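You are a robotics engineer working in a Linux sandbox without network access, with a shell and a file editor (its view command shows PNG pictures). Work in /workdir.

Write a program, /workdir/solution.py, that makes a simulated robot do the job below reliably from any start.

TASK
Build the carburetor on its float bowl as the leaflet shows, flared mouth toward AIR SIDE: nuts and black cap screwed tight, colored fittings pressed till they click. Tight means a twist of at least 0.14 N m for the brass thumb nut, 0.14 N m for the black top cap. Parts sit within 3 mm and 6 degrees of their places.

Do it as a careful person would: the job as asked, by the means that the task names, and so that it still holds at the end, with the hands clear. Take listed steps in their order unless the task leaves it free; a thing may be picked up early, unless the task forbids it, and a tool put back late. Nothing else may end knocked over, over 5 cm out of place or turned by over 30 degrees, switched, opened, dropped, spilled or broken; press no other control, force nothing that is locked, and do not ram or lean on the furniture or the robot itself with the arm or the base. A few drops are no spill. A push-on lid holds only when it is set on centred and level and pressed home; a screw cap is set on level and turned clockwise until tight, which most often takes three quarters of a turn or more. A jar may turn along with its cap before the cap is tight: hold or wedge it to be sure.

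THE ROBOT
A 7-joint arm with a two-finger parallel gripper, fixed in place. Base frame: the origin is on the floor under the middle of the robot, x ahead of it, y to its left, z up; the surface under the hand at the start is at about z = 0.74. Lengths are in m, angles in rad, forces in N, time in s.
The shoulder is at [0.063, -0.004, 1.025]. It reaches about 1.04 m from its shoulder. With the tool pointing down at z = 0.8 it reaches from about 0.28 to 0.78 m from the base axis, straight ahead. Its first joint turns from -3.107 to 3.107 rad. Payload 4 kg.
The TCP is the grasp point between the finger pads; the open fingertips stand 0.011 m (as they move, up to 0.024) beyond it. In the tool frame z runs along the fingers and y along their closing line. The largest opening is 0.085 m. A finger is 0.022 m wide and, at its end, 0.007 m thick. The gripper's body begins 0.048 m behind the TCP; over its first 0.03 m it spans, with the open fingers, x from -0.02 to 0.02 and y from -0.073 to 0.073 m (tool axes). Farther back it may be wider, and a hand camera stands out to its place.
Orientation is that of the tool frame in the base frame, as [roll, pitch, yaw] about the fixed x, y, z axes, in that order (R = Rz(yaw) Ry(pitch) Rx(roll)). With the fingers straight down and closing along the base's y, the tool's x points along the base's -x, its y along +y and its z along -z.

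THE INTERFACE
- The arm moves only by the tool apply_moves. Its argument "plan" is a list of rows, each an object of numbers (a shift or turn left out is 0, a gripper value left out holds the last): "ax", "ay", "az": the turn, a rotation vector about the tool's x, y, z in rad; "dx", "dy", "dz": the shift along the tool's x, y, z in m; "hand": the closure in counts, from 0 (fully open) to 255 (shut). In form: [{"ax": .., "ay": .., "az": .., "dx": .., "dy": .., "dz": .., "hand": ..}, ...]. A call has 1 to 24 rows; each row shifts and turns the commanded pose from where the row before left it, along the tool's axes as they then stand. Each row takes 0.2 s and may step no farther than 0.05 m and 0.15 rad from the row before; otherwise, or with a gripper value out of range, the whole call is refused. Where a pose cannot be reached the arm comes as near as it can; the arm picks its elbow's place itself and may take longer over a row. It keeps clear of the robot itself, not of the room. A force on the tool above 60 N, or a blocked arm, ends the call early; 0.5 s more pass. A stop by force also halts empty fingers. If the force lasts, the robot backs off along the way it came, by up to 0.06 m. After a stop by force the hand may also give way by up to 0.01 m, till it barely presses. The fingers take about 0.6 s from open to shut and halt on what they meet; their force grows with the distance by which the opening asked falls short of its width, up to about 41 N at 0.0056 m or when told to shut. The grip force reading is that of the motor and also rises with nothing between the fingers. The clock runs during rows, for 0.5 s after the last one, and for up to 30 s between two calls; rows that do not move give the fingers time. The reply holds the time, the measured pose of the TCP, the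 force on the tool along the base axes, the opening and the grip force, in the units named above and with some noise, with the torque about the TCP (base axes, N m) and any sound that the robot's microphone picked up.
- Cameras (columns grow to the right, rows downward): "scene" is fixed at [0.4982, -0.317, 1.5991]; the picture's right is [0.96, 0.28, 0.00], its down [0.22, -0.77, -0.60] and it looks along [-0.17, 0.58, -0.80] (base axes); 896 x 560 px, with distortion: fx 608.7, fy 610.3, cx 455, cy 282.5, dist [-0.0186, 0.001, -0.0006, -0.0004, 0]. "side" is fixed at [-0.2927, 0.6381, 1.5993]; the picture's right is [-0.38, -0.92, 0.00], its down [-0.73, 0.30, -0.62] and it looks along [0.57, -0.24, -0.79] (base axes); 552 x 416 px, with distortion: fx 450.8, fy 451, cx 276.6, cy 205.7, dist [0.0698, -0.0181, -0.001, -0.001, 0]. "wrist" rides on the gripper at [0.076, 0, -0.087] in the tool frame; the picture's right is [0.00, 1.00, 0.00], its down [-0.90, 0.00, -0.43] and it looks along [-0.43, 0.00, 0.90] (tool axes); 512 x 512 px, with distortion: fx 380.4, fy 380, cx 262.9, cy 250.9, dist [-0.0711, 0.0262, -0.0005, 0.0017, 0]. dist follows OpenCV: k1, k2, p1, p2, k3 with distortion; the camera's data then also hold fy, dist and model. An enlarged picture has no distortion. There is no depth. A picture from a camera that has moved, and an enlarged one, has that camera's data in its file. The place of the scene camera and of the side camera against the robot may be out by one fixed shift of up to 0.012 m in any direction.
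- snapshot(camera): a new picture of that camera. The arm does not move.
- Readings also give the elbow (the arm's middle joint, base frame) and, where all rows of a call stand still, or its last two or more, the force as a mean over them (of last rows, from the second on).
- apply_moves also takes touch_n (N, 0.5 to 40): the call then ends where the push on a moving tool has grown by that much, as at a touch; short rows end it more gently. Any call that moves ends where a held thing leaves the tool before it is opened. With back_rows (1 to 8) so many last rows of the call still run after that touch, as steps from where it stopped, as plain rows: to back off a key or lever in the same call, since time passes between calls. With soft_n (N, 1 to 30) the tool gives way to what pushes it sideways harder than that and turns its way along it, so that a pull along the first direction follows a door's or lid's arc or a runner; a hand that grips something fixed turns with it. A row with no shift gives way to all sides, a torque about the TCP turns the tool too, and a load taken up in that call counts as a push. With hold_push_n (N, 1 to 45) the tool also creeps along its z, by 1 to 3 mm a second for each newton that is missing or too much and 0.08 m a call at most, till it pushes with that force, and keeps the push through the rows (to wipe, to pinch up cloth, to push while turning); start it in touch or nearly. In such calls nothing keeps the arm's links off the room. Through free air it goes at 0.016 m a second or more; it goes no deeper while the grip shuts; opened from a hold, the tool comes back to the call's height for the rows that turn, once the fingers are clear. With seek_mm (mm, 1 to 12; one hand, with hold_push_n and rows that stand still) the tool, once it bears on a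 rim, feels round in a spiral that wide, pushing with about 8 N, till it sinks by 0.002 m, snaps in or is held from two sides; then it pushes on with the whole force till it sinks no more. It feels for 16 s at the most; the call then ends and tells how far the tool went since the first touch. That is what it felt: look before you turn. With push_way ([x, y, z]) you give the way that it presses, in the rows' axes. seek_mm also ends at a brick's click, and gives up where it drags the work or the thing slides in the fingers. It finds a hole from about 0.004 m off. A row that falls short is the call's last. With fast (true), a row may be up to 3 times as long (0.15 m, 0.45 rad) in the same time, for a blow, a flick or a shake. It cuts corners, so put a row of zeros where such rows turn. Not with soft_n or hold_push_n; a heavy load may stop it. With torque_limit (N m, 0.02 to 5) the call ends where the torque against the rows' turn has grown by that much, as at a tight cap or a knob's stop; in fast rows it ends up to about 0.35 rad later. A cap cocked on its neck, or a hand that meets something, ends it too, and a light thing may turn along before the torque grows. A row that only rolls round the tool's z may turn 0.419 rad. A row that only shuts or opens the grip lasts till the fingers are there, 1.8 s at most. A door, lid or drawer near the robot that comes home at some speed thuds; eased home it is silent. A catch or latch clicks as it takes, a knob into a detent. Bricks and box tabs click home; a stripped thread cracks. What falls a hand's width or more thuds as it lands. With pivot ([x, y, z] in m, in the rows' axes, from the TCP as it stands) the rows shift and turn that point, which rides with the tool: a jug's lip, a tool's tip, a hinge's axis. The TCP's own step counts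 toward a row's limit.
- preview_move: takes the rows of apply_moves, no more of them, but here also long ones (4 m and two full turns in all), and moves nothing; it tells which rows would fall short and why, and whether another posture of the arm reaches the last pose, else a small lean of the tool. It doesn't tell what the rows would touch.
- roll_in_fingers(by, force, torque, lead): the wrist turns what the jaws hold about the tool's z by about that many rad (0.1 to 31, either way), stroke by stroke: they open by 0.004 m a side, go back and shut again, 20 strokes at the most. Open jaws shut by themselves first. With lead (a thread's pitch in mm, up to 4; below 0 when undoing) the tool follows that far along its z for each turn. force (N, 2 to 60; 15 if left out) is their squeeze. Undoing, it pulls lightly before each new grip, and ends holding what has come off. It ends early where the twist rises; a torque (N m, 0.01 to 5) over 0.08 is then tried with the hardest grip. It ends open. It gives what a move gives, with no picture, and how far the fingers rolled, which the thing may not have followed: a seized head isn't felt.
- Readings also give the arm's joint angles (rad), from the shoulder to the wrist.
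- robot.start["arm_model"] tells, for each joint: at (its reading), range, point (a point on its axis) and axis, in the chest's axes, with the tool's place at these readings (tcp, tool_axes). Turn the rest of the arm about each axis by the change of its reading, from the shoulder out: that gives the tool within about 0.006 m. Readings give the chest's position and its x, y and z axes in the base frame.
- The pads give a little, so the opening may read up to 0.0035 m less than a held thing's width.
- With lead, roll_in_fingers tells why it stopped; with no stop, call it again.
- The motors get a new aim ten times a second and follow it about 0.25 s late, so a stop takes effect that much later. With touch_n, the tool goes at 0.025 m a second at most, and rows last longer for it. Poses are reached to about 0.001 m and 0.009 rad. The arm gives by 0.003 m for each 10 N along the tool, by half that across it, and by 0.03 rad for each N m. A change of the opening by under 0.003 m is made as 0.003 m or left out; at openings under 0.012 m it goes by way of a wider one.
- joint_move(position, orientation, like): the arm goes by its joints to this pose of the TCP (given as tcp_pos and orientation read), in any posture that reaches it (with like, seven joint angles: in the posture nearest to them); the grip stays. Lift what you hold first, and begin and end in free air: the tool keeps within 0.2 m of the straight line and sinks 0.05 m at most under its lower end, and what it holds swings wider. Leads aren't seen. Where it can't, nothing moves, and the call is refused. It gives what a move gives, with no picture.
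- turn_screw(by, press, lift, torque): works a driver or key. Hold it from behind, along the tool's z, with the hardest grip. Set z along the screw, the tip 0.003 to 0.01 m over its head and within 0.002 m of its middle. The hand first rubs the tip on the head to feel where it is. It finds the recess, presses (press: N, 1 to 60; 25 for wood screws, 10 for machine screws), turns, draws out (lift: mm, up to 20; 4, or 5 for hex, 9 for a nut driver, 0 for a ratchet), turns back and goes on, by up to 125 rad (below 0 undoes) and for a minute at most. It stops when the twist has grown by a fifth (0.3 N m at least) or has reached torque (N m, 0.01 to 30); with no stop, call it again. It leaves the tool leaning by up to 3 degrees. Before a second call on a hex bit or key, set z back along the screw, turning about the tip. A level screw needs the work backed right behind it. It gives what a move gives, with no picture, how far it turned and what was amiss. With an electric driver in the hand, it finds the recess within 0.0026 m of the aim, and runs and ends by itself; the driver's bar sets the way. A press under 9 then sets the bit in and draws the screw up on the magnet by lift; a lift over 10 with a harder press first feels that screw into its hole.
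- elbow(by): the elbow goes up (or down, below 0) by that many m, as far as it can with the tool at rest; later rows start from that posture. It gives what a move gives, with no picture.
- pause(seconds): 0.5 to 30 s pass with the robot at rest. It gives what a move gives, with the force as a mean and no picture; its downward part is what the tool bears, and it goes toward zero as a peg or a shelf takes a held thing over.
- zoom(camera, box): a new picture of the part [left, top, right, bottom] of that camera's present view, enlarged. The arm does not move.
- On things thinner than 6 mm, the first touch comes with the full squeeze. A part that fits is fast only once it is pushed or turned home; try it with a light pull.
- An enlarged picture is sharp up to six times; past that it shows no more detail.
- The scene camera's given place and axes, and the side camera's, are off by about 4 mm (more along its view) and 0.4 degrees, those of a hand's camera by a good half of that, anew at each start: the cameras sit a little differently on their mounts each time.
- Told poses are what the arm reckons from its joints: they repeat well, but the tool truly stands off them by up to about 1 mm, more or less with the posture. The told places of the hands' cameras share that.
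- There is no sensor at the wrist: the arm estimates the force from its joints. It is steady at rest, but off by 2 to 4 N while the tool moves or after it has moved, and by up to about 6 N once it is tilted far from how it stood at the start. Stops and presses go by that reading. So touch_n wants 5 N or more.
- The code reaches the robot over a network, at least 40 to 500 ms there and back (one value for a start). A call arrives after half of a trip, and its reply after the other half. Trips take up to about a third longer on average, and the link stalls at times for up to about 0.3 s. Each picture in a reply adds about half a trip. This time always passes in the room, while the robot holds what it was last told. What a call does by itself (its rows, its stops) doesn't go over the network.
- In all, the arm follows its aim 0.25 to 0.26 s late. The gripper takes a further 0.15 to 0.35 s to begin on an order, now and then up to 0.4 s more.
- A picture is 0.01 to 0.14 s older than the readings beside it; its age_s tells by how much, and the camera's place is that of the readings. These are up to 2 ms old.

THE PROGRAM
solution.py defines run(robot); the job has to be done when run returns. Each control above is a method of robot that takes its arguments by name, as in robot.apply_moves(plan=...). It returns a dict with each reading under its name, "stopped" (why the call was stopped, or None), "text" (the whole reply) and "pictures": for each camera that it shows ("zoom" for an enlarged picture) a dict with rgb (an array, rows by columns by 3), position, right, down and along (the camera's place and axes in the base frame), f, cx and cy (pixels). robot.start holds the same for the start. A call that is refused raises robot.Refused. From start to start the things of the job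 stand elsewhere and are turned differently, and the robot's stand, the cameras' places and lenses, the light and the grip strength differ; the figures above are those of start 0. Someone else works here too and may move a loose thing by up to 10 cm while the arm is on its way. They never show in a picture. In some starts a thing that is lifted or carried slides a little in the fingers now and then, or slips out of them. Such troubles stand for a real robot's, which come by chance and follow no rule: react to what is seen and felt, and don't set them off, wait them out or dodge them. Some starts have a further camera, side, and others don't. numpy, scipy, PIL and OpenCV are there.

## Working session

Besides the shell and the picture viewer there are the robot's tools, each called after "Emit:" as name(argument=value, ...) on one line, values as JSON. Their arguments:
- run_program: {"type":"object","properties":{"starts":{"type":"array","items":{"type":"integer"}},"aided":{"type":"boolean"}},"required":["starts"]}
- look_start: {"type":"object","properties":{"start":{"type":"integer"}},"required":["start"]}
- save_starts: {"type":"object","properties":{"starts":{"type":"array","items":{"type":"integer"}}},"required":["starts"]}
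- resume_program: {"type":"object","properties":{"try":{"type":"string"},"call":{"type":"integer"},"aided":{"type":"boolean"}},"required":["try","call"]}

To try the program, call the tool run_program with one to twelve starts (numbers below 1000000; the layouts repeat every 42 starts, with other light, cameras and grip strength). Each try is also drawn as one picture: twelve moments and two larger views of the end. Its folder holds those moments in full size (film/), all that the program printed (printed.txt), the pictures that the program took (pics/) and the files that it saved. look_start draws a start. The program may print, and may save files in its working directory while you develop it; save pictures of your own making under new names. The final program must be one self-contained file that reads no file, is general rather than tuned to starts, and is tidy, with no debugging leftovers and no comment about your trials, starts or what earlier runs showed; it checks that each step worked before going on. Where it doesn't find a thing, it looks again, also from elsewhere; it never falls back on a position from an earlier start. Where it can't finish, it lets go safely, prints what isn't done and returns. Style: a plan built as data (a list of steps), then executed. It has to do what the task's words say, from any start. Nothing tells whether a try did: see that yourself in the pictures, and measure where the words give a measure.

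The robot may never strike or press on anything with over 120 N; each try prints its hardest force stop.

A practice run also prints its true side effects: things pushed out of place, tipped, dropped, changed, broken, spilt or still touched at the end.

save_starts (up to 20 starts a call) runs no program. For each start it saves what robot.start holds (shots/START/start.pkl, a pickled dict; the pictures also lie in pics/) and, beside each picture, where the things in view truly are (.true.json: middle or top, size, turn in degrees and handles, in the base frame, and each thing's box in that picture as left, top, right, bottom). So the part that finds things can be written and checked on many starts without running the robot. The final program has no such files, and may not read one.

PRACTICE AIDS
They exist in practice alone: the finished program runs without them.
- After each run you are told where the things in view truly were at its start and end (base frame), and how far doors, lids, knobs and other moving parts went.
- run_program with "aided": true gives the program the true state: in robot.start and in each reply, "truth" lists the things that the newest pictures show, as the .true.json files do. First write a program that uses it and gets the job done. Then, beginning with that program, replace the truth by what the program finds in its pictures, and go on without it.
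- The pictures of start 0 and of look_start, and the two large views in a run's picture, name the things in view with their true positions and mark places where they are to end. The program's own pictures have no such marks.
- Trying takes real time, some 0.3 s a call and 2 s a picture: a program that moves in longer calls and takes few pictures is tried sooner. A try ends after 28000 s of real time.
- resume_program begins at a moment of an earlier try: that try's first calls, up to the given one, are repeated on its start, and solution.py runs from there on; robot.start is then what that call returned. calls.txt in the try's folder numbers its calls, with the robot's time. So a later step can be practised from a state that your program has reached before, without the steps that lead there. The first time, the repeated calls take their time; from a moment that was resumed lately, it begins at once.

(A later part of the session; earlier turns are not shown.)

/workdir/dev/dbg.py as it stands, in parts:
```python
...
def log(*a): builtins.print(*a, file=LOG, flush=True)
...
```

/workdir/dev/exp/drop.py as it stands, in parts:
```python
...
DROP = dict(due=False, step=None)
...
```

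Emit:
run_program(starts=[145,135,139,157,158,159], aided=true)

```text
start 145: the program ran to its end; ended at 988 s after 463 calls; force stops 0; side effects: none; picture: runs/052_start145/film.png
truly, at the start (base frame, m): black float middle [0.443, -0.049, 0.752], turned 115.0 degrees; black float middle [0.39, 0.052, 0.752], turned -21.0 degrees; green bowl gasket middle [0.383, 0.181, 0.755], turned -87.0 degrees; carburetor body middle [0.556, 0.178, 0.779], turned -26.0 degrees; throttle slide middle [0.343, -0.368, 0.769], turned 168.0 degrees; brass jet needle middle [0.551, -0.331, 0.778], turned -90.0 degrees; slide spring middle [0.453, -0.256, 0.752], turned -159.0 degrees; brass thumb nut middle [0.578, -0.042, 0.751], turned 163.0 degrees; brass thumb nut middle [0.428, -0.159, 0.751], turned -92.0 degrees; black top cap middle [0.427, -0.338, 0.758], turned 122.0 degrees; red cable boot middle [0.397, -0.609, 0.748], turned -127.0 degrees; blue choke plunger middle [0.49, -0.445, 0.748], turned -90.0 degrees; yellow vent cap middle [0.55, -0.45, 0.773], turned -90.0 degrees; white fuel inlet middle [0.55, -0.51, 0.779], turned -90.0 degrees
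truly, at the end (base frame, m): black float middle [0.443, -0.049, 0.752], turned 115.0 degrees; black float middle [0.39, 0.052, 0.752], turned -21.0 degrees; green bowl gasket middle [0.55, -0.166, 0.793], turned 90.0 degrees; carburetor body middle [0.548, -0.165, 0.834], turned -90.0 degrees; throttle slide middle [0.343, -0.368, 0.769], turned 168.0 degrees; brass jet needle middle [0.551, -0.331, 0.778], turned -90.0 degrees; slide spring middle [0.453, -0.256, 0.752], turned -159.0 degrees; brass thumb nut middle [0.55, -0.101, 0.821], turned 52.0 degrees; brass thumb nut middle [0.55, -0.229, 0.821], turned -82.0 degrees; black top cap middle [0.427, -0.338, 0.758], turned 122.0 degrees; red cable boot middle [0.397, -0.609, 0.748], turned -127.0 degrees; blue choke plunger middle [0.49, -0.445, 0.748], turned -90.0 degrees; yellow vent cap middle [0.55, -0.45, 0.773], turned -90.0 degrees; white fuel inlet middle [0.55, -0.51, 0.779], turned -90.0 degrees; tip-up leaflet middle [0.771, -0.405, 0.873], turned 90.0 degrees; carburetor leaflet middle [0.774, 0.074, 0.873], turned -88.0 degrees

start 135: the program ran to its end; ended at 459 s after 177 calls; force stops 0; side effects: none; picture: runs/052_start135/film.png
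truly, at the start (base frame, m): black float middle [0.457, 0.273, 0.752], turned 68.0 degrees; black float middle [0.336, 0.381, 0.752], turned 151.0 degrees; green bowl gasket middle [0.035, 0.573, 0.755], turned -45.0 degrees; carburetor body middle [0.213, 0.572, 0.779], turned 38.0 degrees; throttle slide middle [0.736, 0.175, 0.769], turned -70.0 degrees; brass jet needle middle [0.517, 0.333, 0.778], turned -45.0 degrees; slide spring middle [0.537, 0.379, 0.752], turned 142.0 degrees; brass thumb nut middle [0.174, 0.436, 0.751], turned 115.0 degrees; brass thumb nut middle [0.199, 0.696, 0.751], turned 111.0 degrees; black top cap middle [0.483, 0.108, 0.758], turned -67.0 degrees; red cable boot middle [0.238, 0.261, 0.748], turned 140.0 degrees; blue choke plunger middle [0.458, 0.175, 0.748], turned -85.0 degrees; yellow vent cap middle [0.601, 0.247, 0.773], turned -45.0 degrees; white fuel inlet middle [0.643, 0.205, 0.779], turned -45.0 degrees
truly, at the end (base frame, m): black float middle [0.457, 0.273, 0.752], turned 68.0 degrees; black float middle [0.336, 0.381, 0.752], turned 151.0 degrees; green bowl gasket middle [0.432, 0.479, 0.765], turned -45.0 degrees; carburetor body middle [0.213, 0.572, 0.779], turned 38.0 degrees; throttle slide middle [0.736, 0.175, 0.769], turned -70.0 degrees; brass jet needle middle [0.517, 0.333, 0.778], turned -45.0 degrees; slide spring middle [0.537, 0.379, 0.752], turned 142.0 degrees; brass thumb nut middle [0.174, 0.436, 0.751], turned 115.0 degrees; brass thumb nut middle [0.199, 0.696, 0.751], turned 111.0 degrees; black top cap middle [0.483, 0.108, 0.758], turned -67.0 degrees; red cable boot middle [0.238, 0.261, 0.748], turned 140.0 degrees; blue choke plunger middle [0.458, 0.175, 0.748], turned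 -85.0 degrees; yellow vent cap middle [0.601, 0.247, 0.773], turned -45.0 degrees; white fuel inlet middle [0.643, 0.205, 0.779], turned -45.0 degrees; tip-up leaflet middle [0.726, 0.436, 0.873], turned 135.0 degrees; carburetor leaflet middle [0.368, 0.806, 0.873], turned -52.0 degrees

start 139: the program ran to its end; ended at 318 s after 122 calls; force stops 0; side effects: none; picture: runs/052_start139/film.png
truly, at the start (base frame, m): black float middle [0.509, 0.146, 0.752], turned 115.0 degrees; black float middle [0.34, 0.605, 0.752], turned 121.0 degrees; green bowl gasket middle [0.141, 0.467, 0.755], turned -45.0 degrees; carburetor body middle [0.385, 0.449, 0.779], turned 35.0 degrees; throttle slide middle [0.608, 0.022, 0.769], turned -73.0 degrees; brass jet needle middle [0.623, 0.227, 0.778], turned -45.0 degrees; slide spring middle [0.631, -0.084, 0.752], turned 132.0 degrees; brass thumb nut middle [0.417, 0.266, 0.751], turned 148.0 degrees; brass thumb nut middle [0.227, 0.369, 0.751], turned 28.0 degrees; black top cap middle [0.353, 0.175, 0.758], turned -3.0 degrees; red cable boot middle [0.434, 0.125, 0.748], turned 168.0 degrees; blue choke plunger middle [0.675, 0.254, 0.748], turned -95.0 degrees; yellow vent cap middle [0.707, 0.142, 0.773], turned -45.0 degrees; white fuel inlet middle [0.75, 0.099, 0.779], turned -45.0 degrees
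truly, at the end (base frame, m): black float middle [0.509, 0.146, 0.752], turned 115.0 degrees; black float middle [0.34, 0.605, 0.752], turned 121.0 degrees; green bowl gasket middle [0.382, 0.378, 0.765], turned -161.0 degrees; carburetor body middle [0.385, 0.449, 0.779], turned 35.0 degrees; throttle slide middle [0.608, 0.022, 0.769], turned -73.0 degrees; brass jet needle middle [0.623, 0.227, 0.778], turned -45.0 degrees; slide spring middle [0.631, -0.084, 0.752], turned 132.0 degrees; brass thumb nut middle [0.417, 0.266, 0.751], turned 148.0 degrees; brass thumb nut middle [0.227, 0.369, 0.751], turned 28.0 degrees; black top cap middle [0.353, 0.175, 0.758], turned -3.0 degrees; red cable boot middle [0.434, 0.125, 0.748], turned 168.0 degrees; blue choke plunger middle [0.675, 0.254, 0.748], turned -95.0 degrees; yellow vent cap middle [0.707, 0.142, 0.773], turned -45.0 degrees; white fuel inlet middle [0.75, 0.099, 0.779], turned -45.0 degrees; carburetor leaflet middle [0.486, 0.715, 0.873], turned -39.0 degrees; tip-up leaflet middle [0.832, 0.33, 0.873], turned 135.0 degrees

start 157: the program ran to its end; ended at 983 s after 369 calls; force stops 0; side effects: none; picture: runs/052_start157/film.png
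truly, at the start (base frame, m): black float middle [0.404, 0.382, 0.752], turned 94.0 degrees; black float middle [0.269, 0.453, 0.752], turned -153.0 degrees; green bowl gasket middle [0.174, 0.574, 0.755], turned -40.0 degrees; carburetor body middle [0.368, 0.575, 0.779], turned -80.0 degrees; throttle slide middle [0.59, 0.305, 0.769], turned -174.0 degrees; brass jet needle middle [0.659, 0.333, 0.778], turned -45.0 degrees; slide spring middle [0.492, 0.281, 0.752], turned 63.0 degrees; brass thumb nut middle [0.083, 0.557, 0.751], turned 93.0 degrees; brass thumb nut middle [0.225, 0.669, 0.751], turned 56.0 degrees; black top cap middle [0.697, 0.168, 0.758], turned -41.0 degrees; red cable boot middle [0.779, 0.319, 0.748], turned 52.0 degrees; blue choke plunger middle [0.626, 0.177, 0.748], turned 133.0 degrees; yellow vent cap middle [0.742, 0.247, 0.773], turned -45.0 degrees; white fuel inlet middle [0.785, 0.205, 0.779], turned -45.0 degrees
truly, at the end (base frame, m): black float middle [0.404, 0.382, 0.752], turned 94.0 degrees; black float middle [0.269, 0.453, 0.752], turned -153.0 degrees; green bowl gasket middle [0.535, 0.465, 0.793], turned 164.0 degrees; carburetor body middle [0.54, 0.447, 0.834], turned -45.0 degrees; throttle slide middle [0.59, 0.305, 0.769], turned -174.0 degrees; brass jet needle middle [0.659, 0.333, 0.778], turned -45.0 degrees; slide spring middle [0.492, 0.281, 0.752], turned 63.0 degrees; brass thumb nut middle [0.586, 0.404, 0.821], turned 75.0 degrees; brass thumb nut middle [0.496, 0.494, 0.821], turned -86.0 degrees; black top cap middle [0.697, 0.168, 0.758], turned -41.0 degrees; red cable boot middle [0.779, 0.319, 0.748], turned 52.0 degrees; blue choke plunger middle [0.626, 0.177, 0.748], turned 133.0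 degrees; yellow vent cap middle [0.742, 0.247, 0.773], turned -45.0 degrees; white fuel inlet middle [0.785, 0.205, 0.779], turned -45.0 degrees; tip-up leaflet middle [0.867, 0.436, 0.873], turned 135.0 degrees; carburetor leaflet middle [0.568, 0.812, 0.873], turned -37.0 degrees

start 158: the program ran to its end; ended at 1181 s after 443 calls; force stops 0; side effects: none; picture: runs/052_start158/film.png
truly, at the start (base frame, m): black float middle [0.372, 0.413, 0.752], turned 130.0 degrees; black float middle [0.501, 0.25, 0.752], turned 116.0 degrees; green bowl gasket middle [0.144, 0.604, 0.755], turned -49.0 degrees; carburetor body middle [0.358, 0.595, 0.779], turned -1.0 degrees; throttle slide middle [0.56, 0.225, 0.769], turned 151.0 degrees; brass jet needle middle [0.623, 0.368, 0.778], turned -45.0 degrees; slide spring middle [0.401, 0.379, 0.752], turned 97.0 degrees; brass thumb nut middle [0.217, 0.698, 0.751], turned 124.0 degrees; brass thumb nut middle [0.13, 0.762, 0.751], turned -91.0 degrees; black top cap middle [0.653, 0.094, 0.758], turned -19.0 degrees; red cable boot middle [0.259, 0.374, 0.748], turned -57.0 degrees; blue choke plunger middle [0.507, 0.335, 0.748], turned -117.0 degrees; yellow vent cap middle [0.707, 0.283, 0.773], turned -45.0 degrees; white fuel inlet middle [0.749, 0.241, 0.779], turned -45.0 degrees
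truly, at the end (base frame, m): black float middle [0.372, 0.413, 0.752], turned 130.0 degrees; black float middle [0.501, 0.25, 0.752], turned 116.0 degrees; green bowl gasket middle [0.505, 0.484, 0.793], turned -45.0 degrees; carburetor body middle [0.505, 0.483, 0.834], turned -45.0 degrees; throttle slide middle [0.56, 0.225, 0.769], turned 151.0 degrees; brass jet needle middle [0.623, 0.368, 0.778], turned -45.0 degrees; slide spring middle [0.401, 0.379, 0.752], turned 97.0 degrees; brass thumb nut middle [0.46, 0.53, 0.821], turned 75.0 degrees; brass thumb nut middle [0.182, 0.962, 0.736], turned 50.0 degrees; black top cap middle [0.653, 0.094, 0.758], turned -19.0 degrees; red cable boot middle [0.259, 0.374, 0.748], turned -57.0 degrees; blue choke plunger middle [0.507, 0.335, 0.748], turned -117.0 degrees; yellow vent cap middle [0.707, 0.283, 0.773], turned -45.0 degrees; white fuel inlet middle [0.749, 0.241, 0.779], turned -45.0 degrees

start 159: the program ran to its end; ended at 1533 s after 617 calls; force stops 0; side effects: carb nut1 on the floor; picture: runs/052_start159/film.png
truly, at the start (base frame, m): black float middle [0.127, 0.459, 0.752], turned 5.0 degrees; black float middle [0.214, 0.636, 0.752], turned 45.0 degrees; green bowl gasket middle [0.035, 0.573, 0.755], turned -45.0 degrees; carburetor body middle [0.322, 0.286, 0.779], turned 21.0 degrees; throttle slide middle [0.428, 0.189, 0.769], turned 71.0 degrees; brass jet needle middle [0.517, 0.333, 0.778], turned -45.0 degrees; slide spring middle [0.57, 0.09, 0.752], turned -11.0 degrees; brass thumb nut middle [0.292, 0.544, 0.751], turned -145.0 degrees; brass thumb nut middle [0.285, 0.76, 0.751], turned -62.0 degrees; black top cap middle [0.516, 0.203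, 0.758], turned 151.0 degrees; red cable boot middle [0.211, 0.431, 0.748], turned 40.0 degrees; blue choke plunger middle [0.62, 0.315, 0.748], turned 114.0 degrees; yellow vent cap middle [0.601, 0.248, 0.773], turned -45.0 degrees; white fuel inlet middle [0.643, 0.205, 0.779], turned -45.0 degrees
truly, at the end (base frame, m): black float middle [0.127, 0.459, 0.752], turned 5.0 degrees; black float middle [0.213, 0.637, 0.752], turned 43.0 degrees; green bowl gasket middle [0.4, 0.448, 0.793], turned -45.0 degrees; carburetor body middle [0.398, 0.448, 0.834], turned -45.0 degrees; throttle slide middle [0.426, 0.188, 0.769], turned 69.0 degrees; brass jet needle middle [0.517, 0.333, 0.778], turned -45.0 degrees; slide spring middle [0.57, 0.09, 0.752], turned -11.0 degrees; brass thumb nut middle [0.354, 0.494, 0.821], turned -82.0 degrees; brass thumb nut middle [1.157, -0.433, 0.011], turned 96.0 degrees; black top cap middle [0.516, 0.203, 0.758], turned 151.0 degrees; red cable boot middle [0.211, 0.431, 0.748], turned 40.0 degrees; blue choke plunger middle [0.62, 0.315, 0.748], turned 114.0 degrees; yellow vent cap middle [0.601, 0.248, 0.773], turned -45.0 degrees; white fuel inlet middle [0.643, 0.205, 0.779], turned -45.0 degrees; checker middle [0.068, 1.097, 0.73], turned -135.0 degrees; checker middle [0.0, 1.164, 0.73], turned -135.0 degrees
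```

```bash
cd /workdir; cat > dev/ds.sh <<'E'
#!/bin/bash
# short story of a drop run
grep -E "^# (DROP|landed|grasp|said|RESULT|perched|examine|check)|Trace|Error" $1/log.txt | grep -v "said Done\|slipped out" | awk '/landed/{ if ($(NF-5)+0 > 400 && 0) next } /perched/{if(p)next;p=1;print;next}{p=0;print}' | sed -E 's/examine (.*) \[.*\] /ex /; s/landed [a-z ]*/land /; s/^# //; s/said [a-z ]*: /! /; s/DROP [a-z ]* f/\nDROP/; s/from drop/d/; s/ +/ /g; s/check (\S+).*/check \1/' | cut -c1-70 | tr '\n' '|' | sed 's/||/\n/g'; echo
E
chmod +x dev/ds.sh; for s in 145 135 139 157 158 159; do echo "#### $s"; dev/ds.sh runs/052_start$s | cut -c1-520; done
```

```text
#### 145
ex 0.69 0.91|grasp (0, 0, -6.5, 0, 0) 0
DROP 0.79 height 108 at [-88. -5.]|land [-76. 0.] d 13.0 z [-11, 82] tilt 46|ex 0.22 0.42|perched 0.65 0.84 -0.70 35.29|grasp (2, 0, -6.5, 0, 0) 0
DROP 0.86 height 165 at [-3. -1.]|land [ 1. -2.] d 4.0 z [52, 79] tilt 9|ex 0.18 0.49|perched 0.67 0.89 0.99 65.36|grasp (0, 0, -6.5, 0, 0) 0
DROP 0.09 height 105 at [ 6. -2.]|land [ 1. -80.] d 78.0 z [0, 3] tilt 0|ex 0.73 0.90|grasp (2, 0, -0.5, 0, 0) 0
DROP 0.29 height 97 at [ 1. -80.]|land [ 5. -74.] d 7.0 z [0, 3] tilt 0|ex 0.69 0.88|grasp (1, 0, -0.5, 0, 0) 0|check 0.95|RESULT ok gasket over the studs|ex 0.67 0.85|grasp (0, 0, 51.5, 0, 0) 0|check 0.88|RESULT ok body over the studs|ex 0.88 0.98|grasp (0, -60, 10.0, 0, 0) 0
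DROP 0.04 height 83 at [-120. 46.]|land [-130. -24.] d 70.0 z [-4, 26] tilt 90|land [ -7. -122.] d 203.0 z [0, 22] tilt 90|ex 0.88 1.00|grasp (0, 90, 14.5, 4, 0) 0|! the thumb nut is no longer at its place|ex 0.00 0.14|perched 0.00 0.13 -0.89 1.16|ex 0.85 0.94|grasp (0, 90, 11.5, 6, 0) 0
DROP 0.84 height 95 at [-466. 12.]|land [-447. 68.] d 59.0 z [-1, 23] tilt 90|land [ -7. -122.] d 478.0 z [0, 22] tilt 90|ex 0.82 0.93|grasp (0, -90, 11.5, 4, 0) 0|ex 0.88 0.98|grasp (0, -60, 11.5, 2.5, 0) 0|ex 0.66 0.99|grasp (0, 0, 16.0, 0, 0) 0|RESULT ok first thumb nut|ex 0.85 0.98|grasp (0, -60, 11.5, 2.5, 0) 0
DROP 0.79 height 171 at [-288. -62.]|land [-64. -0.] d 232.0 z [66, 96] tilt 0|land [-231. -56.] d 57.0 z [0, 30] tilt 179|ex 0.79 0.99|grasp (0, 120, 16.0, 4, 0) 0
DROP 0.55 height 59 at [-361. -73.]|land [-64. -0.] d 306.0 z [66, 96] tilt 0|land [-369. -61.] d 14.0 z [-4, 27] tilt 90|ex 0.87 0.97|grasp (0, -60, 11.5, 2.5, 0) 0|ex 0.74 1.00|grasp (0, 0, 16.0, 0, 0) 0|RESULT ok second thumb nut|
#### 135
ex 0.65 0.89|grasp (0, 0, -6.5, 0, 0) 0
DROP 0.08 height 86 at [-347. -166.]|land [-343. -179.] d 14.0 z [14, 17] tilt 0|ex 0.66 0.89|grasp (0, 0, -6.5, 0, 0) 0
DROP 0.80 height 108 at [-55. -10.]|land [-40. -15.] d 16.0 z [52, 55] tilt 0|ex 0.10 0.28|perched 0.69 0.91 -1.00 53.52|grasp (2, 0, -6.5, 0, 0) 0
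DROP 0.83 height 91 at [-6. -2.]|land [-4. 0.] d 4.0 z [74, 77] tilt 0|ex 0.06 0.23|perched 0.61 0.86 -1.00 75.57|grasp (0, 0, -6.5, 0, 0) 0
DROP 0.68 height 99 at [-2. -1.]|land [ 3. 45.] d 46.0 z [0, 49] tilt 58|ex 0.11 0.33|perched 0.58 0.82 0.53 25.16|Traceback (most recent call last):|TypeError: ufunc 'bitwise_and' not supported for the input types, and |said ay([options[k][1].width == width for k in kept])] = np.inf|TypeError: ufunc 'bitwise_and' not supported for the input types, and |
#### 139
ex 0.67 0.87|grasp (0, 0, -6.5, 0, 0) 0
DROP 0.36 height 108 at [-270. -97.]|land [-253. -85.] d 21.0 z [0, 3] tilt 0|ex 0.79 0.95|grasp (0, 0, -0.5, 0, 0) 0
DROP 0.14 height 95 at [-252. -84.]|land [-243. -79.] d 10.0 z [0, 3] tilt 0|ex 0.75 0.93|grasp (0, 0, -0.5, 0, 0) 0
DROP 0.46 height 101 at [-161. -36.]|land [-113. -63.] d 55.0 z [-2, 53] tilt 54|ex 0.19 0.34|perched 0.67 0.86 -0.59 25.50|Traceback (most recent call last):|TypeError: ufunc 'bitwise_and' not supported for the input types, and |said ay([options[k][1].width == width for k in kept])] = np.inf|TypeError: ufunc 'bitwise_and' not supported for the input types, and |
#### 157
ex 0.67 0.91|grasp (0, 0, -6.5, 0, 0) 0
DROP 0.85 height 107 at [-54. -8.]|land [-39. -6.] d 16.0 z [52, 55] tilt 0|ex 0.15 0.35|perched 0.64 0.86 -1.00 53.14|grasp (1, 0, -6.5, 0, 0) 0
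DROP 0.34 height 94 at [-22. -2.]|land [-15. 6.] d 11.0 z [52, 55] tilt 0|ex 0.12 0.33|perched 0.63 0.88 1.00 53.63|RESULT FAILED gasket over the studs there is no room to take the gaske|ex 0.65 0.80|grasp (0, 0, 51.5, 0, 0) 0|check 0.83|RESULT ok body over the studs|ex 0.75 0.95|grasp (0, -60, 11.5, 2.5, 0) 0
DROP 0.41 height 72 at [-306. -79.]|land [-400. -248.] d 193.0 z [0, 22] tilt 90|land [-350. -117.] d 58.0 z [-2, 24] tilt 90|ex 0.70 0.98|grasp (0, 90, 8.5, 2.5, 0) 0
DROP 0.62 height 110 at [-228. -73.]|land [-400. -248.] d 245.0 z [0, 22] tilt 90|land [-202. -63.] d 28.0 z [-2, 24] tilt 90|ex 0.80 0.94|grasp (0, -60, 11.5, 2.5, 0) 0|ex 0.56 0.96|grasp (0, 0, 16.0, 0, 0) 0|RESULT ok first thumb nut|ex 0.78 0.92|grasp (0, 90, 11.5, 6, 0) 0
DROP 0.39 height 109 at [-335. -167.]|land [-350. -56.] d 112.0 z [-4, 26] tilt 90|land [-63. -1.] d 319.0 z [66, 96] tilt 0|ex 0.81 0.90|grasp (0, -60, 11.5, -1.2, 0) 0
DROP 0.63 height 93 at [-236. -59.]|land [-203. -39.] d 38.0 z [-5, 27] tilt 90|land [-63. -1.] d 182.0 z [66, 96] tilt 0|ex 0.76 0.95|grasp (0, -90, 11.5, 4, 0) 0|ex 0.80 0.96|grasp (0, -60, 11.5, -1.2, 0) 0|ex 0.56 0.97|grasp (0, 0, 16.0, 0, 0) 0|RESULT ok second thumb nut|
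#### 158
ex 0.61 0.84|grasp (0, 0, -6.5, 0, 0) 0
DROP 0.49 height 107 at [-217. -75.]|land [-206. -90.] d 19.0 z [-1, 12] tilt 3|ex 0.38 0.52|perched 0.65 0.83 1.00 5.35|grasp (1, 0, -0.5, 0, 0) 0
DROP 0.08 height 85 at [-205. -93.]|land [-205. -101.] d 8.0 z [0, 10] tilt 3|ex 0.46 0.58|perched 0.60 0.75 1.00 4.79|grasp (1, 0, -0.5, 0, 0) 0
DROP 0.66 height 102 at [-84. -18.]|land [-87. -38.] d 20.0 z [-2, 31] tilt 23|ex 0.13 0.28|perched 0.60 0.79 0.92 14.25|grasp (1, 0, -2.0, 0, 0) 0
DROP 0.68 height 157 at [-28. -5.]|land [-14. -81.] d 78.0 z [0, 3] tilt 0|ex 0.65 0.87|grasp (1, 0, -0.5, 0, 0) 0|check 0.94|RESULT ok gasket over the studs|ex 0.67 0.78|grasp (0, 0, 51.5, 0, 0) 0|check 0.77|RESULT ok body over the studs|ex 0.64 0.89|grasp (0, -105, 28.0, 4, 0) 0
DROP 0.45 height 102 at [-321. -92.]|land [-355. -52.] d 53.0 z [0, 22] tilt 90|land [-567. 110.] d 318.0 z [-18, 10] tilt 90|ex 0.74 0.97|grasp (0, -60, 11.5, 2.5, 0) 0
DROP 0.70 height 116 at [-198. -194.]|land [-220. -209.] d 26.0 z [-3, 25] tilt 90|land [-567. 110.] d 478.0 z [-18, 10] tilt 90|ex 0.85 0.98|grasp (0, -60, 11.5, 2.5, 0) 0|ex 0.36 0.97|grasp (0, 0, 16.0, 0, 0) 0|RESULT ok first thumb nut|ex 0.04 0.20|perched 0.07 0.21 0.26 16.52|ex 0.02 0.21|perched 0.02 0.20 0.30 -15.12|ex 0.02 0.15|perched 0.02 0.16 0.98 -61.14|ex 0.13 0.33|perched 0.29 0.45 -0.95 32.04|ex 0.02 0.25|perched 0.00 0.24 -0.94 -46.95|RESULT FAILED second thumb nut the thumb nut was not found|
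#### 159
ex 0.69 0.91|grasp (0, 0, -6.5, 0, 0) 0
DROP 0.75 height 108 at [-73. -14.]|land [-74. -11.] d 3.0 z [22, 68] tilt 17|ex 0.09 0.18|perched 0.52 0.67 0.97 44.13|grasp (0, -15, -5.0, 0, 0) 0
DROP 0.33 height 119 at [-64. -11.]|land [-58. -11.] d 6.0 z [-1, 79] tilt 30|ex 0.18 0.43|perched 0.19 0.35 0.69 27.69|ex 0.15 0.31|perched 0.57 0.76 0.87 38.85|grasp (0, -30, -3.5, 0, 0) 0
DROP 0.18 height 138 at [-57. -12.]|land [-63. 5.] d 18.0 z [0, 78] tilt 30|ex 0.16 0.36|perched 0.66 0.88 0.86 38.72|grasp (0, -30, -3.5, 0, 0) 0
DROP 0.28 height 128 at [-53. -0.]|land [-63. -1.] d 10.0 z [-2, 80] tilt 30|ex 0.13 0.38|perched 0.59 0.79 0.86 39.37|grasp (0, 0, -3.5, 0, 0) 0|check 0.85|RESULT ok gasket over the studs|ex 0.65 0.81|grasp (0, 0, 51.5, 0, 0) 0|check 0.84|RESULT ok body over the studs|ex 0.88 0.99|grasp (0, -90, 11.5, 4, 0) 0
DROP 0.46 height 40 at [-157. -5.]|land [-110. -5.] d 48.0 z [-3, 25] tilt 90|land [-300. 138.] d 202.0 z [0, 22] tilt 90|ex 0.77 0.97|grasp (0, 90, 11.5, 4, 0) 0
DROP 0.78 height 32 at [-150. -7.]|land [-231. -15.] d 81.0 z [-2, 24] tilt 90|land [-300. 138.] d 208.0 z [0, 22] tilt 90|ex 0.80 0.95|grasp (0, -60, 26.5, 4, 0) 0|ex 0.84 0.99|grasp (0, 0, 16.0, 0, 0) 0|RESULT ok first thumb nut|ex 0.83 0.94|grasp (0, -120, 19.0, 2.5, 0) 0
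DROP 0.51 height 95 at [-216. 40.]|land [-63. -1.] d 158.0 z [66, 96] tilt 0|land [-169. 63.] d 52.0 z [-1, 23] tilt 90|ex 0.73 0.83|grasp (0, -60, 11.5, 4, 0) 0
DROP 0.65 height 165 at [ 210. -132.]|land [-63. -1.] d 303.0 z [66, 96] tilt 0|land [1160. -87.] d 952.0 z [-744, -714] tilt 90|ex 0.05 0.23|perched 0.06 0.25 0.74 11.98|ex 0.00 0.29|perched 0.00 0.08 -0.68 -81.92|ex 0.07 0.19|perched 0.05 0.22 -0.09 21.39|ex 0.04 0.26|perched 0.08 0.24 -0.10 8.85|ex 0.00 0.15|perched 0.00 0.30 0.49 22.87|ex 0.00 0.17|perched 0.05 0.21 -0.07 35.57|ex 0.07 0.29|perched 0.18 0.39 -0.22 55.40|ex 0.04 0.22|perched 0.08 0.32 0.93 26.58|ex 0.00 0.00|perched 0.00 0.15 0.30 -61.06|ex 0.06
```

```bash
cd /workdir; ls; ls dev dev/src; wc -l dev/src/*.py; cat dev/final.py
```

```text
dev
pics
runs
shots
solution.py
start0
dev:
a.png
a1.py
b.png
b1.py
b2.py
base0.py
blk.sh
bowlfit.pkl
br.sh
c1.py
c2.py
colours.pkl
d1.py
d2.py
d3.py
d4.py
d5.py
dbg.py
dims.py
dl.py
drops.py
ds.sh
exp
final.py
final_v1.py
final_v2.py
g1.py
g2.py
g3.py
g4.py
h1.py
h2.py
kin0.py
lib.py
mk.py
mont.py
o1.txt
o2.txt
ortho.py
ov.py
p1.py
p2.py
p3.py
pf.py
pf2.py
pf3.py
rec_026_start10.pkl
rec_026_start11.pkl
rec_026_start13.pkl
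rec_026_start14.pkl
rec_030_start12.pkl
rec_030_start15.pkl
rec_030_start16.pkl
rec_030_start17.pkl
rec_030_start18.pkl
rec_030_start19.pkl
rec_030_start20.pkl
rec_030_start21.pkl
rec_030_start22.pkl
rec_030_start26.pkl
rec_030_start27.pkl
rec_030_start7.pkl
rec_031_start23.pkl
rec_031_start24.pkl
rec_031_start25.pkl
rec_031_start28.pkl
rec_031_start29.pkl
rec_031_start46.pkl
rec_031_start55.pkl
rec_031_start56.pkl
rec_031_start61.pkl
rec_031_start63.pkl
rec_031_start64.pkl
rl.py
s1.py
s2.py
s3.py
s4.py
s5.py
s6.py
s7.py
sheet.py
sheet0.png
sheet1.png
sheet2.png
slips.py
src
src_026
src_040
src_044
src_048
sub.py
t1.py
t2.py
t3.py
t4.py
tb.py
tones.py
tower.py
tri.py
truth.py
tw.py
tw2.py
v1.py
vis0.py
vt.py

dev/src:
10_geometry.py
20_shapes.py
25_kinds.py
30_arm.py
40_view.py
50_scene.py
60_planner.py
70_finder.py
80_builder.py
   264 dev/src/10_geometry.py
   123 dev/src/20_shapes.py
   120 dev/src/25_kinds.py
   150 dev/src/30_arm.py
   203 dev/src/40_view.py
   254 dev/src/50_scene.py
   323 dev/src/60_planner.py
   271 dev/src/70_finder.py
   338 dev/src/80_builder.py
  2046 total
import glob, re
src = ''.join(open(f).read() for f in sorted(glob.glob('/workdir/dev/src/*.py')))
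src = src.replace('    def note(self, *words):\n        pass\n\n', '')
src = re.sub(r'^ *self\.note\(.*\n', '', src, flags=re.M)
open('/workdir/solution.py', 'w').write(src)
compile(src, 'solution.py', 'exec')
```

```bash
cd /workdir; cat dev/src/60_planner.py
```

```text
# ------------------------------------------------------- grasps and free ways

HOVER, SPARE = 65 * MM, 11 * MM
MARGINS = (5 * MM, 2.5 * MM, 0.8 * MM)
AROUND = np.array([turned(Z, k * 15 * DEG) for k in range(24)])


def raised(T, height):
    return shift(height * Z) @ T


def backed(T, distance):
    return T @ shift(-distance * Z)


def lowest(shape, T):
    return put(T, shape.corners)[:, 2].min()


class Space:
    """What the hand has to keep clear of."""

    def __init__(self, scene, without=None):
        flat = without and without.kind is GASKET  # to take it off the table, the fingertips have to touch that
        self.floor = scene.table + (-1.5 if flat else 0.8) * MM
        skins = [put(thing.pose, thing.kind.shape.skin) for thing in scene.others(without)]
        self.points = np.vstack([scene.clutter, *skins]).astype(np.float32)

    def gap(self, T, hand, enough):
        """The least distance between the hand at this pose and the things, up to enough."""
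        corners = put(T, hand.corners)
        low, high = (corners.min(0) - enough).astype(np.float32), (corners.max(0) + enough).astype(np.float32)
        near = self.points[self.points[:, 2] > low[2]]
        for k in (0, 1):
            near = near[(near[:, k] > low[k]) & (near[:, k] < high[k])]
        near = put(inv(T), near)
        near = near[((near > hand.corners.min(0) - enough) & (near < hand.corners.max(0) + enough)).all(1)]
        for low, high, _ in hand.blocks if len(near) else ():
            enough = min(enough, norm(np.maximum(np.maximum(low - near, near - high), 0)).min())
        return enough

    def clear(self, poses, hand, margin):
        return all(lowest(hand, T) > self.floor and self.gap(T, hand, margin) >= margin for T in poses)


@dataclass
class Grasp:
    """The tool's pose in a part's frame. Grasps with the same key differ by a turn about a round part's axis only.

    give: how much narrower the part can get by turning between the shutting fingers.
    """
    pose: np.ndarray
    width: float
    lean: float = 0
    cost: float = 0
    key: tuple = ()
    give: float = 0


@cache
def grasps_of(kind):
    grasps = []
    for rank, grip in enumerate(kind.grips):
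        first, last = grip.zone
        stretch = np.linspace(first, last, 41)
        lines = [level(k * 15 * DEG) for k in range(24)] if grip.across is None else [grip.across, -grip.across]
        for lean, height, past in product(range(-180, 180, 15), np.arange(first - 6.5, last + 6, 1.5), (-2.5, -1.2, 0, 2.5, 4, 6)):
            sin, cos = np.sin(lean * DEG), np.cos(lean * DEG)
            if past and abs(sin) < 0.6:
                continue
            behind_tip, aside = (stretch - height) * cos + past, (stretch - height) * sin
            covered = (behind_tip > 1.2) & (behind_tip < 36) & (abs(aside) < 10)
            bite = covered.mean() * (last - first)
            if bite < 0.5 * grip.bite or bite > grip.bite + 12:
                continue
            cost = 1.5 * max(1 - bite / grip.bite, 0) + 0.03 * max(bite - grip.bite, 0) + 0.3 * bool(rank) + 0.6 * bool(grip.at[1])
            cost += 0.5 * max(1 - behind_tip[covered].mean() / grip.depth, 0)
            if abs(sin) > 0.6:
                cost += 0.02 * abs(stretch[covered].mean() - np.clip(kind.shape.middle[2] / MM, first, last))
            for number, line in enumerate(lines):
                ahead = np.cross(line, Z)
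                along = sin * ahead - cos * Z
                point = np.c_[ahead, line, Z] @ (*grip.at, height) * MM + (past * MM - fingertip(grip.width * MM)) * along
                key = (rank, lean, height, past, number if kind.sides == 1 else 0)
                grasps.append(Grasp(pose(np.c_[np.cross(line, along), line, along], point), grip.width * MM, abs(lean), cost, key))
    length = 2 * kind.shape.middle[2]
    for along, line, past in product(AROUND[:, :3, 0], (Z, -Z), (0, 2, 4, 6)) if kind.sides == 0 else ():
        point = length / 2 * Z + (past * MM - fingertip(length)) * along
        tool = pose(np.c_[np.cross(line, along), line, along], point)
        grasps.append(Grasp(tool, length, 90, 1.4 - 0.15 * past, ("ends", past, line[2])))
    return grasps


def squared(thing):
    """The same thing in the frame that suits planning: the upper end up if both are alike, y level if it is round."""
    T, kind = thing.pose, thing.kind
    if kind.reversible and T[2, 2] < -0.3:
        T = reversed_pose(kind, T)
    if kind.sides == 0 and abs(T[2, 2]) < 0.9:
        side = unit(np.cross(Z, T[:3, 2]))
        T = pose(np.c_[np.cross(side, T[:3, 2]), side, T[:3, 2]], T[:3, 3])
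    return T


def reversed_pose(kind, T):
    return T @ shift(2 * kind.shape.middle[2] * Z) @ turned(X, np.pi)


@dataclass
class Place:
    """Poses that would all do for a part; the rest is as in Step, but in m."""
    poses: np.ndarray
    entry: float = 0
    stop: float = 0
    drop: float = 0
    lean: float = 180
    screwed: bool = False
    onto: Thing = None


class Planner:
    def __init__(self, arm, scene):
        self.arm, self.scene = arm, scene

    def seat(self, step):
        onto = self.scene.the(step.onto)
        poses = onto.pose @ shift(np.array(step.seat) * MM) @ AROUND[::24 // (step.kind.sides or 24)]
        return Place(poses, step.entry * MM, step.stop * MM, step.drop * MM, step.lean, step.way == "screw", onto)

    def free_spots(self, thing, reach):
        """Roomy spots on the table at about this reach, the best first."""
        spots = self.scene.top[self.scene.on_table(self.scene.top, 0.06)]
        off = abs(norm((spots - self.arm.shoulder)[:, :2]) - reach)
        spots, off = spots[off < 0.13], off[off < 0.13]
        room = cKDTree(Space(self.scene, thing).points[:, :2]).query(spots[:, :2])[0]
        order = np.argsort(0.3 * off + 0.03 * norm(spots - thing.middle) - np.minimum(room, 0.11))
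        chosen = []
        for spot, free in zip(spots[order], room[order]):
            if free > thing.kind.shape.reach + 0.015 and all(norm(spot - other) > 0.08 for other in chosen):
                chosen.append(np.r_[spot[:2], self.scene.table])
        return chosen[:4]

    def leads_on(self, thing, T, places):
        """Whether a part at this pose could be taken on to one of the places with room to spare."""
        present, thing.pose = thing.pose, T
        onward = self.grasp(thing, places, MARGINS[:1])
        thing.pose = present
        return onward is not None

    def upright_places(self, thing, seat):
        """Places to stand a part up from which it can go to its seat, the best first."""
        kind, rack, places = thing.kind, self.scene.the(RACK), []
        for number in (1, 2, 3) if 0 < kind.peg < 20 else (0,) if kind.peg else ():
            hole = self.scene.hole(number)
            if all(norm((other.middle - hole)[:2]) > 15 * MM for other in self.scene.things if other is not rack):
                places.append(Place(shift(hole - kind.peg * MM * Z) @ AROUND, kind.peg * MM, drop=0.5 * kind.peg * MM, onto=rack))
        for spot in self.free_spots(thing, 0.52) if UPRIGHT in kind.tilts else ():
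            facing = shift(spot) @ turned(Z, self.arm.outward(spot)) @ AROUND @ kind.rests[0]
            places += [Place(facing, drop=MM)] if kind.sides == 0 else [Place(T[None]) for T in facing[::6]]
        return (place for place in places if self.leads_on(thing, place.poses[0], [seat]))

    def lying_places(self, thing, seat):
        """Places to lay a part down from which it can go to its seat or be stood up."""
        rests = [rest for rest in thing.kind.rests if abs(rest[2, 2]) < 0.5]
        for rest, spot, aside in product(rests, self.free_spots(thing, 0.6), (0, -45, 45, -90, 90)):
            T = shift(spot) @ turned(Z, self.arm.outward(spot) + np.pi + aside * DEG - heading_of(rest[:3, 2])) @ rest
            if self.leads_on(thing, T, chain([seat], self.upright_places(thing, seat))):
                yield Place(T @ AROUND if thing.kind.sides == 0 else T[None], drop=5 * MM)

    def next_move(self, thing, step):
        """The grasp and the place for a part's next move toward its seat, or None."""
        seat = self.seat(step)
        for margins in (MARGINS[:2], MARGINS[2:]):
            for places in ([seat], islice(self.upright_places(thing, seat), 4), islice(self.lying_places(thing, seat), 4)):
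                if move := self.grasp(thing, places, margins):
                    return move
            if move := self.pinch(thing, margins[-1]):
                return move
        return None

    def arcs(self, T, width, space, margin, rise=0.0):
        """The free turns of the hand about its own axis here that will do for screwing: the first pose and the angle of each."""
        middle = T @ turned(Z, self.arm.solve(T)[0][0, 6])
        angles = np.arange(-150, 151, 10) * DEG
        hand = releasing_shape(width)
        poses = [middle @ turned(Z, angle) for angle in angles]
        free = [reached and space.clear([P], hand, margin) and self.arm.reaches(raised(P, rise))[0]
                for P, reached in zip(poses, self.arm.reaches(poses))]
        runs = [run for run, in ndimage.find_objects(ndimage.label(free)[0])]
        return [(poses[run.start], np.ptp(angles[run])) for run in runs if np.ptp(angles[run]) > 35 * DEG]

    def delivery(self, place, hold, width, space, margin):
        """The part's pose at a place for this hold (the tool in the part's frame), and how far over it the hand stays clear."""
        tools = place.poses @ hold
        over = np.array([raised(T, place.entry + 15 * MM) for T in tools])
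        cost = self.arm.solve(tools)[1] + self.arm.solve(over)[1] + np.where(tools[:, 2, 2] < -0.3, 0, np.inf)
        hand = releasing_shape(width)
        if place.screwed and np.isfinite(cost.min()):
            arcs = self.arcs(tools[cost.argmin()], width, space, margin, place.entry + 15 * MM)
            return (max(arcs, key=lambda arc: round(arc[1], 2))[0] @ inv(hold), 0) if arcs else None
        for k in np.argsort(cost)[:np.isfinite(cost).sum()]:
            if space.clear([raised(tools[k], place.drop), over[k], backed(over[k], 30 * MM)], hand, margin):
                height = place.drop
                while height > 0 and space.clear([raised(tools[k], max(height - MM, 0))], hand, min(margin, 1.5 * MM)):
                    height = max(height - MM, 0)
                return place.poses[k], height
        return None

    def fingertips_on(self, part):
        """The tool's pose at which the shut fingers stand on top of a part, with most room round them."""
        space, top = Space(self.scene, part), put(part.pose, part.kind.shape.top * Z)
        tools = np.array([pose(pointing(heading), top + fingertip(0) * Z) @ shift(aside * MM * Y)
                          for heading, aside in product(np.arange(0, 360, 15) * DEG, (0, -3, 3))])
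        room = np.array([space.gap(raised(T, -2 * MM), hand_shape(0), 4 * MM) for T in tools])
        cost = self.arm.solve(tools)[1] + 0.1 * between(tools[:, :3, 0], self.arm.tool[:3, 0])
        cost += (0.4 * norm(tools[:, :2, 3] - top[:2]) - room) / MM
        return tools[cost.argmin()]

    def way_out(self, thing, T):
        """The tool's poses that take a gripped part off its rest."""
        racked = thing.kind.peg and thing.pose[2, 2] > 0.9
        up = raised(T, (thing.kind.peg * bool(racked) + 10) * MM)
        return [up, backed(up, 35 * MM)]

    def grasp(self, thing, places, margins=MARGINS):
        """The best grasp with which a part can be taken and brought to one of the places, and that place; or None."""
        frames = [squared(thing)]
        if thing.kind.reversible and abs(frames[0][2, 2]) < 0.3:
            frames.append(squared(Thing(thing.kind, reversed_pose(thing.kind, frames[0]))))
        options = [(frame, grasp) for frame in frames for grasp in grasps_of(thing.kind)]
        tools = np.array([frame @ grasp.pose for frame, grasp in options])
        kept = np.flatnonzero((tools[:, 2, 2] < -0.4) & (abs(tools[:, 2, 1]) < 0.72))
        tools, lean = tools[kept], np.arccos(-tools[kept, 2, 2].clip(-1, 1))
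        cost = np.array([options[k][1].cost for k in kept]) + 0.5 * lean ** 2 + 0.3 * (lean > 0.1) + 2.5 * abs(tools[:, 2, 1])
        cost += self.arm.solve(tools)[1]
        cost[~self.arm.reaches(tools @ shift(-HOVER * Z))] = np.inf
        around, without = Space(self.scene), Space(self.scene, thing)
        for width in {grasp.width for _, grasp in options}:
            tips = np.vstack([hand_shape(width).corners, hand_shape(width + SPARE).corners])
            low = (tools[:, 2, :3] @ tips.T).min(1) + tools[:, 2, 3] < without.floor
            cost[low & np.array([options[k][1].width == width for k in kept])] = np.inf

        @cache
        def takes(k, margin):
            width = options[kept[k]][1].width
            out, hand = self.way_out(thing, tools[k]), hand_shape(width + SPARE)
            return (without.clear([backed(tools[k], back * HOVER) for back in (0, 0.25, 0.6, 1)] + out, hand, margin)
                    and without.clear([tools[k]], hand_shape(width), 0.8 * MM)
                    and around.gap(tools[k], hand, MM) > 0.8 * MM and self.arm.reaches(out).all())

        order = np.argsort(cost)[:np.isfinite(cost).sum()]
        for place in places if any(takes(k, margins[-1]) for k in order) else ():
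            for margin in margins:
                delivered = {}
                for k in order:
                    frame, grasp = options[kept[k]]
                    if grasp.lean > place.lean or delivered.get(grasp.key) is False or not takes(k, margin):
                        continue
                    delivered[grasp.key] = self.delivery(place, grasp.pose, grasp.width, without, min(margin, 2 * MM)) is not None
                    if delivered[grasp.key]:
                        thing.pose = frame
                        return grasp, place
        return None

    def pinch(self, thing, margin):
        """Any grasp that will lift a hemmed-in part off the table, and a place for it in the open; or None."""
        around, without, table = Space(self.scene), Space(self.scene, thing), self.scene.table
        middle, corners, narrowest = thing.middle, thing.corners, thing.kind.grips[0].width * MM
        if corners[:, 2].min() > table + 3 * MM or norm((without.points - middle)[:, :2]).min() > 0.07:
            return None
        grasps = []
        for heading, lean, roll, aside in product(range(0, 360, 15), (0, -15, 15, -30, 30), (0, -10, 10), (0, -4, 4, -8, 8)):
            axes = pointing(heading * DEG, lean * DEG) @ spin(X, roll * DEG)
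            span = (corners - middle) @ axes[:, 1]
            width = round(np.ptp(span), 3)
            if width + SPARE > WIDEST:
                continue
            tools = (pose(axes, middle + axes @ (aside * MM, span.min() + width / 2, past * MM - fingertip(width)))
                     for past in (5, 3, 1))
            for T in islice((T for T in tools if lowest(hand_shape(width + SPARE), T) > table + 1.5 * MM), 1):
                cost = 0.1 * abs(aside) + 0.01 * abs(lean) + 0.03 * abs(roll) + 0.05 * (T[2, 3] - table) / MM
                grasps.append(Grasp(inv(thing.pose) @ T, width, cost=cost, give=max(width - narrowest, 0)))
        turns = np.array([swung(thing.pose, thing.kind.shape, k * 15 * DEG) for k in range(24)])
        places = [Place(shift((spot - middle) * (1, 1, 0)) @ turns, drop=MM) for spot in self.free_spots(thing, 0.55)]
        for room, grasp in product((2 * margin, margin), sorted(grasps, key=lambda grasp: grasp.cost)):
            T, hand = thing.pose @ grasp.pose, hand_shape(grasp.width + SPARE)
            way = [backed(T, back * HOVER) for back in (0, 0.25, 0.6, 1)] + self.way_out(thing, T)
            if without.clear(way, hand, room) and around.clear([T], hand, 0.8 * MM) and self.arm.reaches(way).all():
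                for place in places:
                    if self.delivery(place, grasp.pose, grasp.width, without, 2 * MM):
                        return grasp, place
        return None

    def route(self, goal, hand, held, hold):
        """Poses to go by, joint by joint, so as to come to the goal without touching anything."""
        arm, space = self.arm, Space(self.scene, held)
        moving = [(hand, np.eye(4))] + ([(held.kind.shape.boxed, inv(hold))] if held else [])
        ends = [min(space.gap(T @ at, shape, 0.03) for shape, at in moving) for T in (arm.aim, goal)]

        def over_table(T):
            return min(lowest(shape, T @ at) for shape, at in moving) - self.scene.table

        def lifted(T, height, radius):
            T = raised(T, max(height - over_table(T), 0))
            inward = -level(arm.outward(T[:3, 3]))
            T = shift(inward * max(norm((T[:3, 3] - arm.shoulder)[:2]) - radius, 0)) @ T
            return next((P for P in (shift(inward * k * 0.02) @ T for k in range(20)) if arm.reaches(P)[0]), T)

        def passes(T, margin):
            near = [0.6 * gap + 0.15 * norm((T - end)[:3, 3]) for gap, end in zip(ends, (arm.aim, goal))]
            return all(space.clear([T @ at], shape, min(margin, *near)) for shape, at in moving)

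        short = norm((goal - arm.aim)[:2, 3]) < 0.1 or min(over_table(arm.aim), over_table(goal)) > 0.09
        ways = [[goal]] if short else []
        for height, radius in ((0.1, 1), (0.16, 1), (0.16, 0.45), (0.22, 1), (0.22, 0.45), (0.36, 1), (0.36, 0.45)):
            way = [lifted(arm.aim, height, radius), lifted(goal, height, radius), goal]
            ways.append([T for T, same in zip(way, (arm.aim, goal, None)) if same is None or norm((T - same)[:3, 3]) > 5 * MM])
        for margin, way in product((0.02, 0.008, 0.002), ways):
            if arm.reaches(way).all() and all(passes(T, margin) for T in arm.swing(way)):
                return way
        raise Trouble("no free way for the hand")
```

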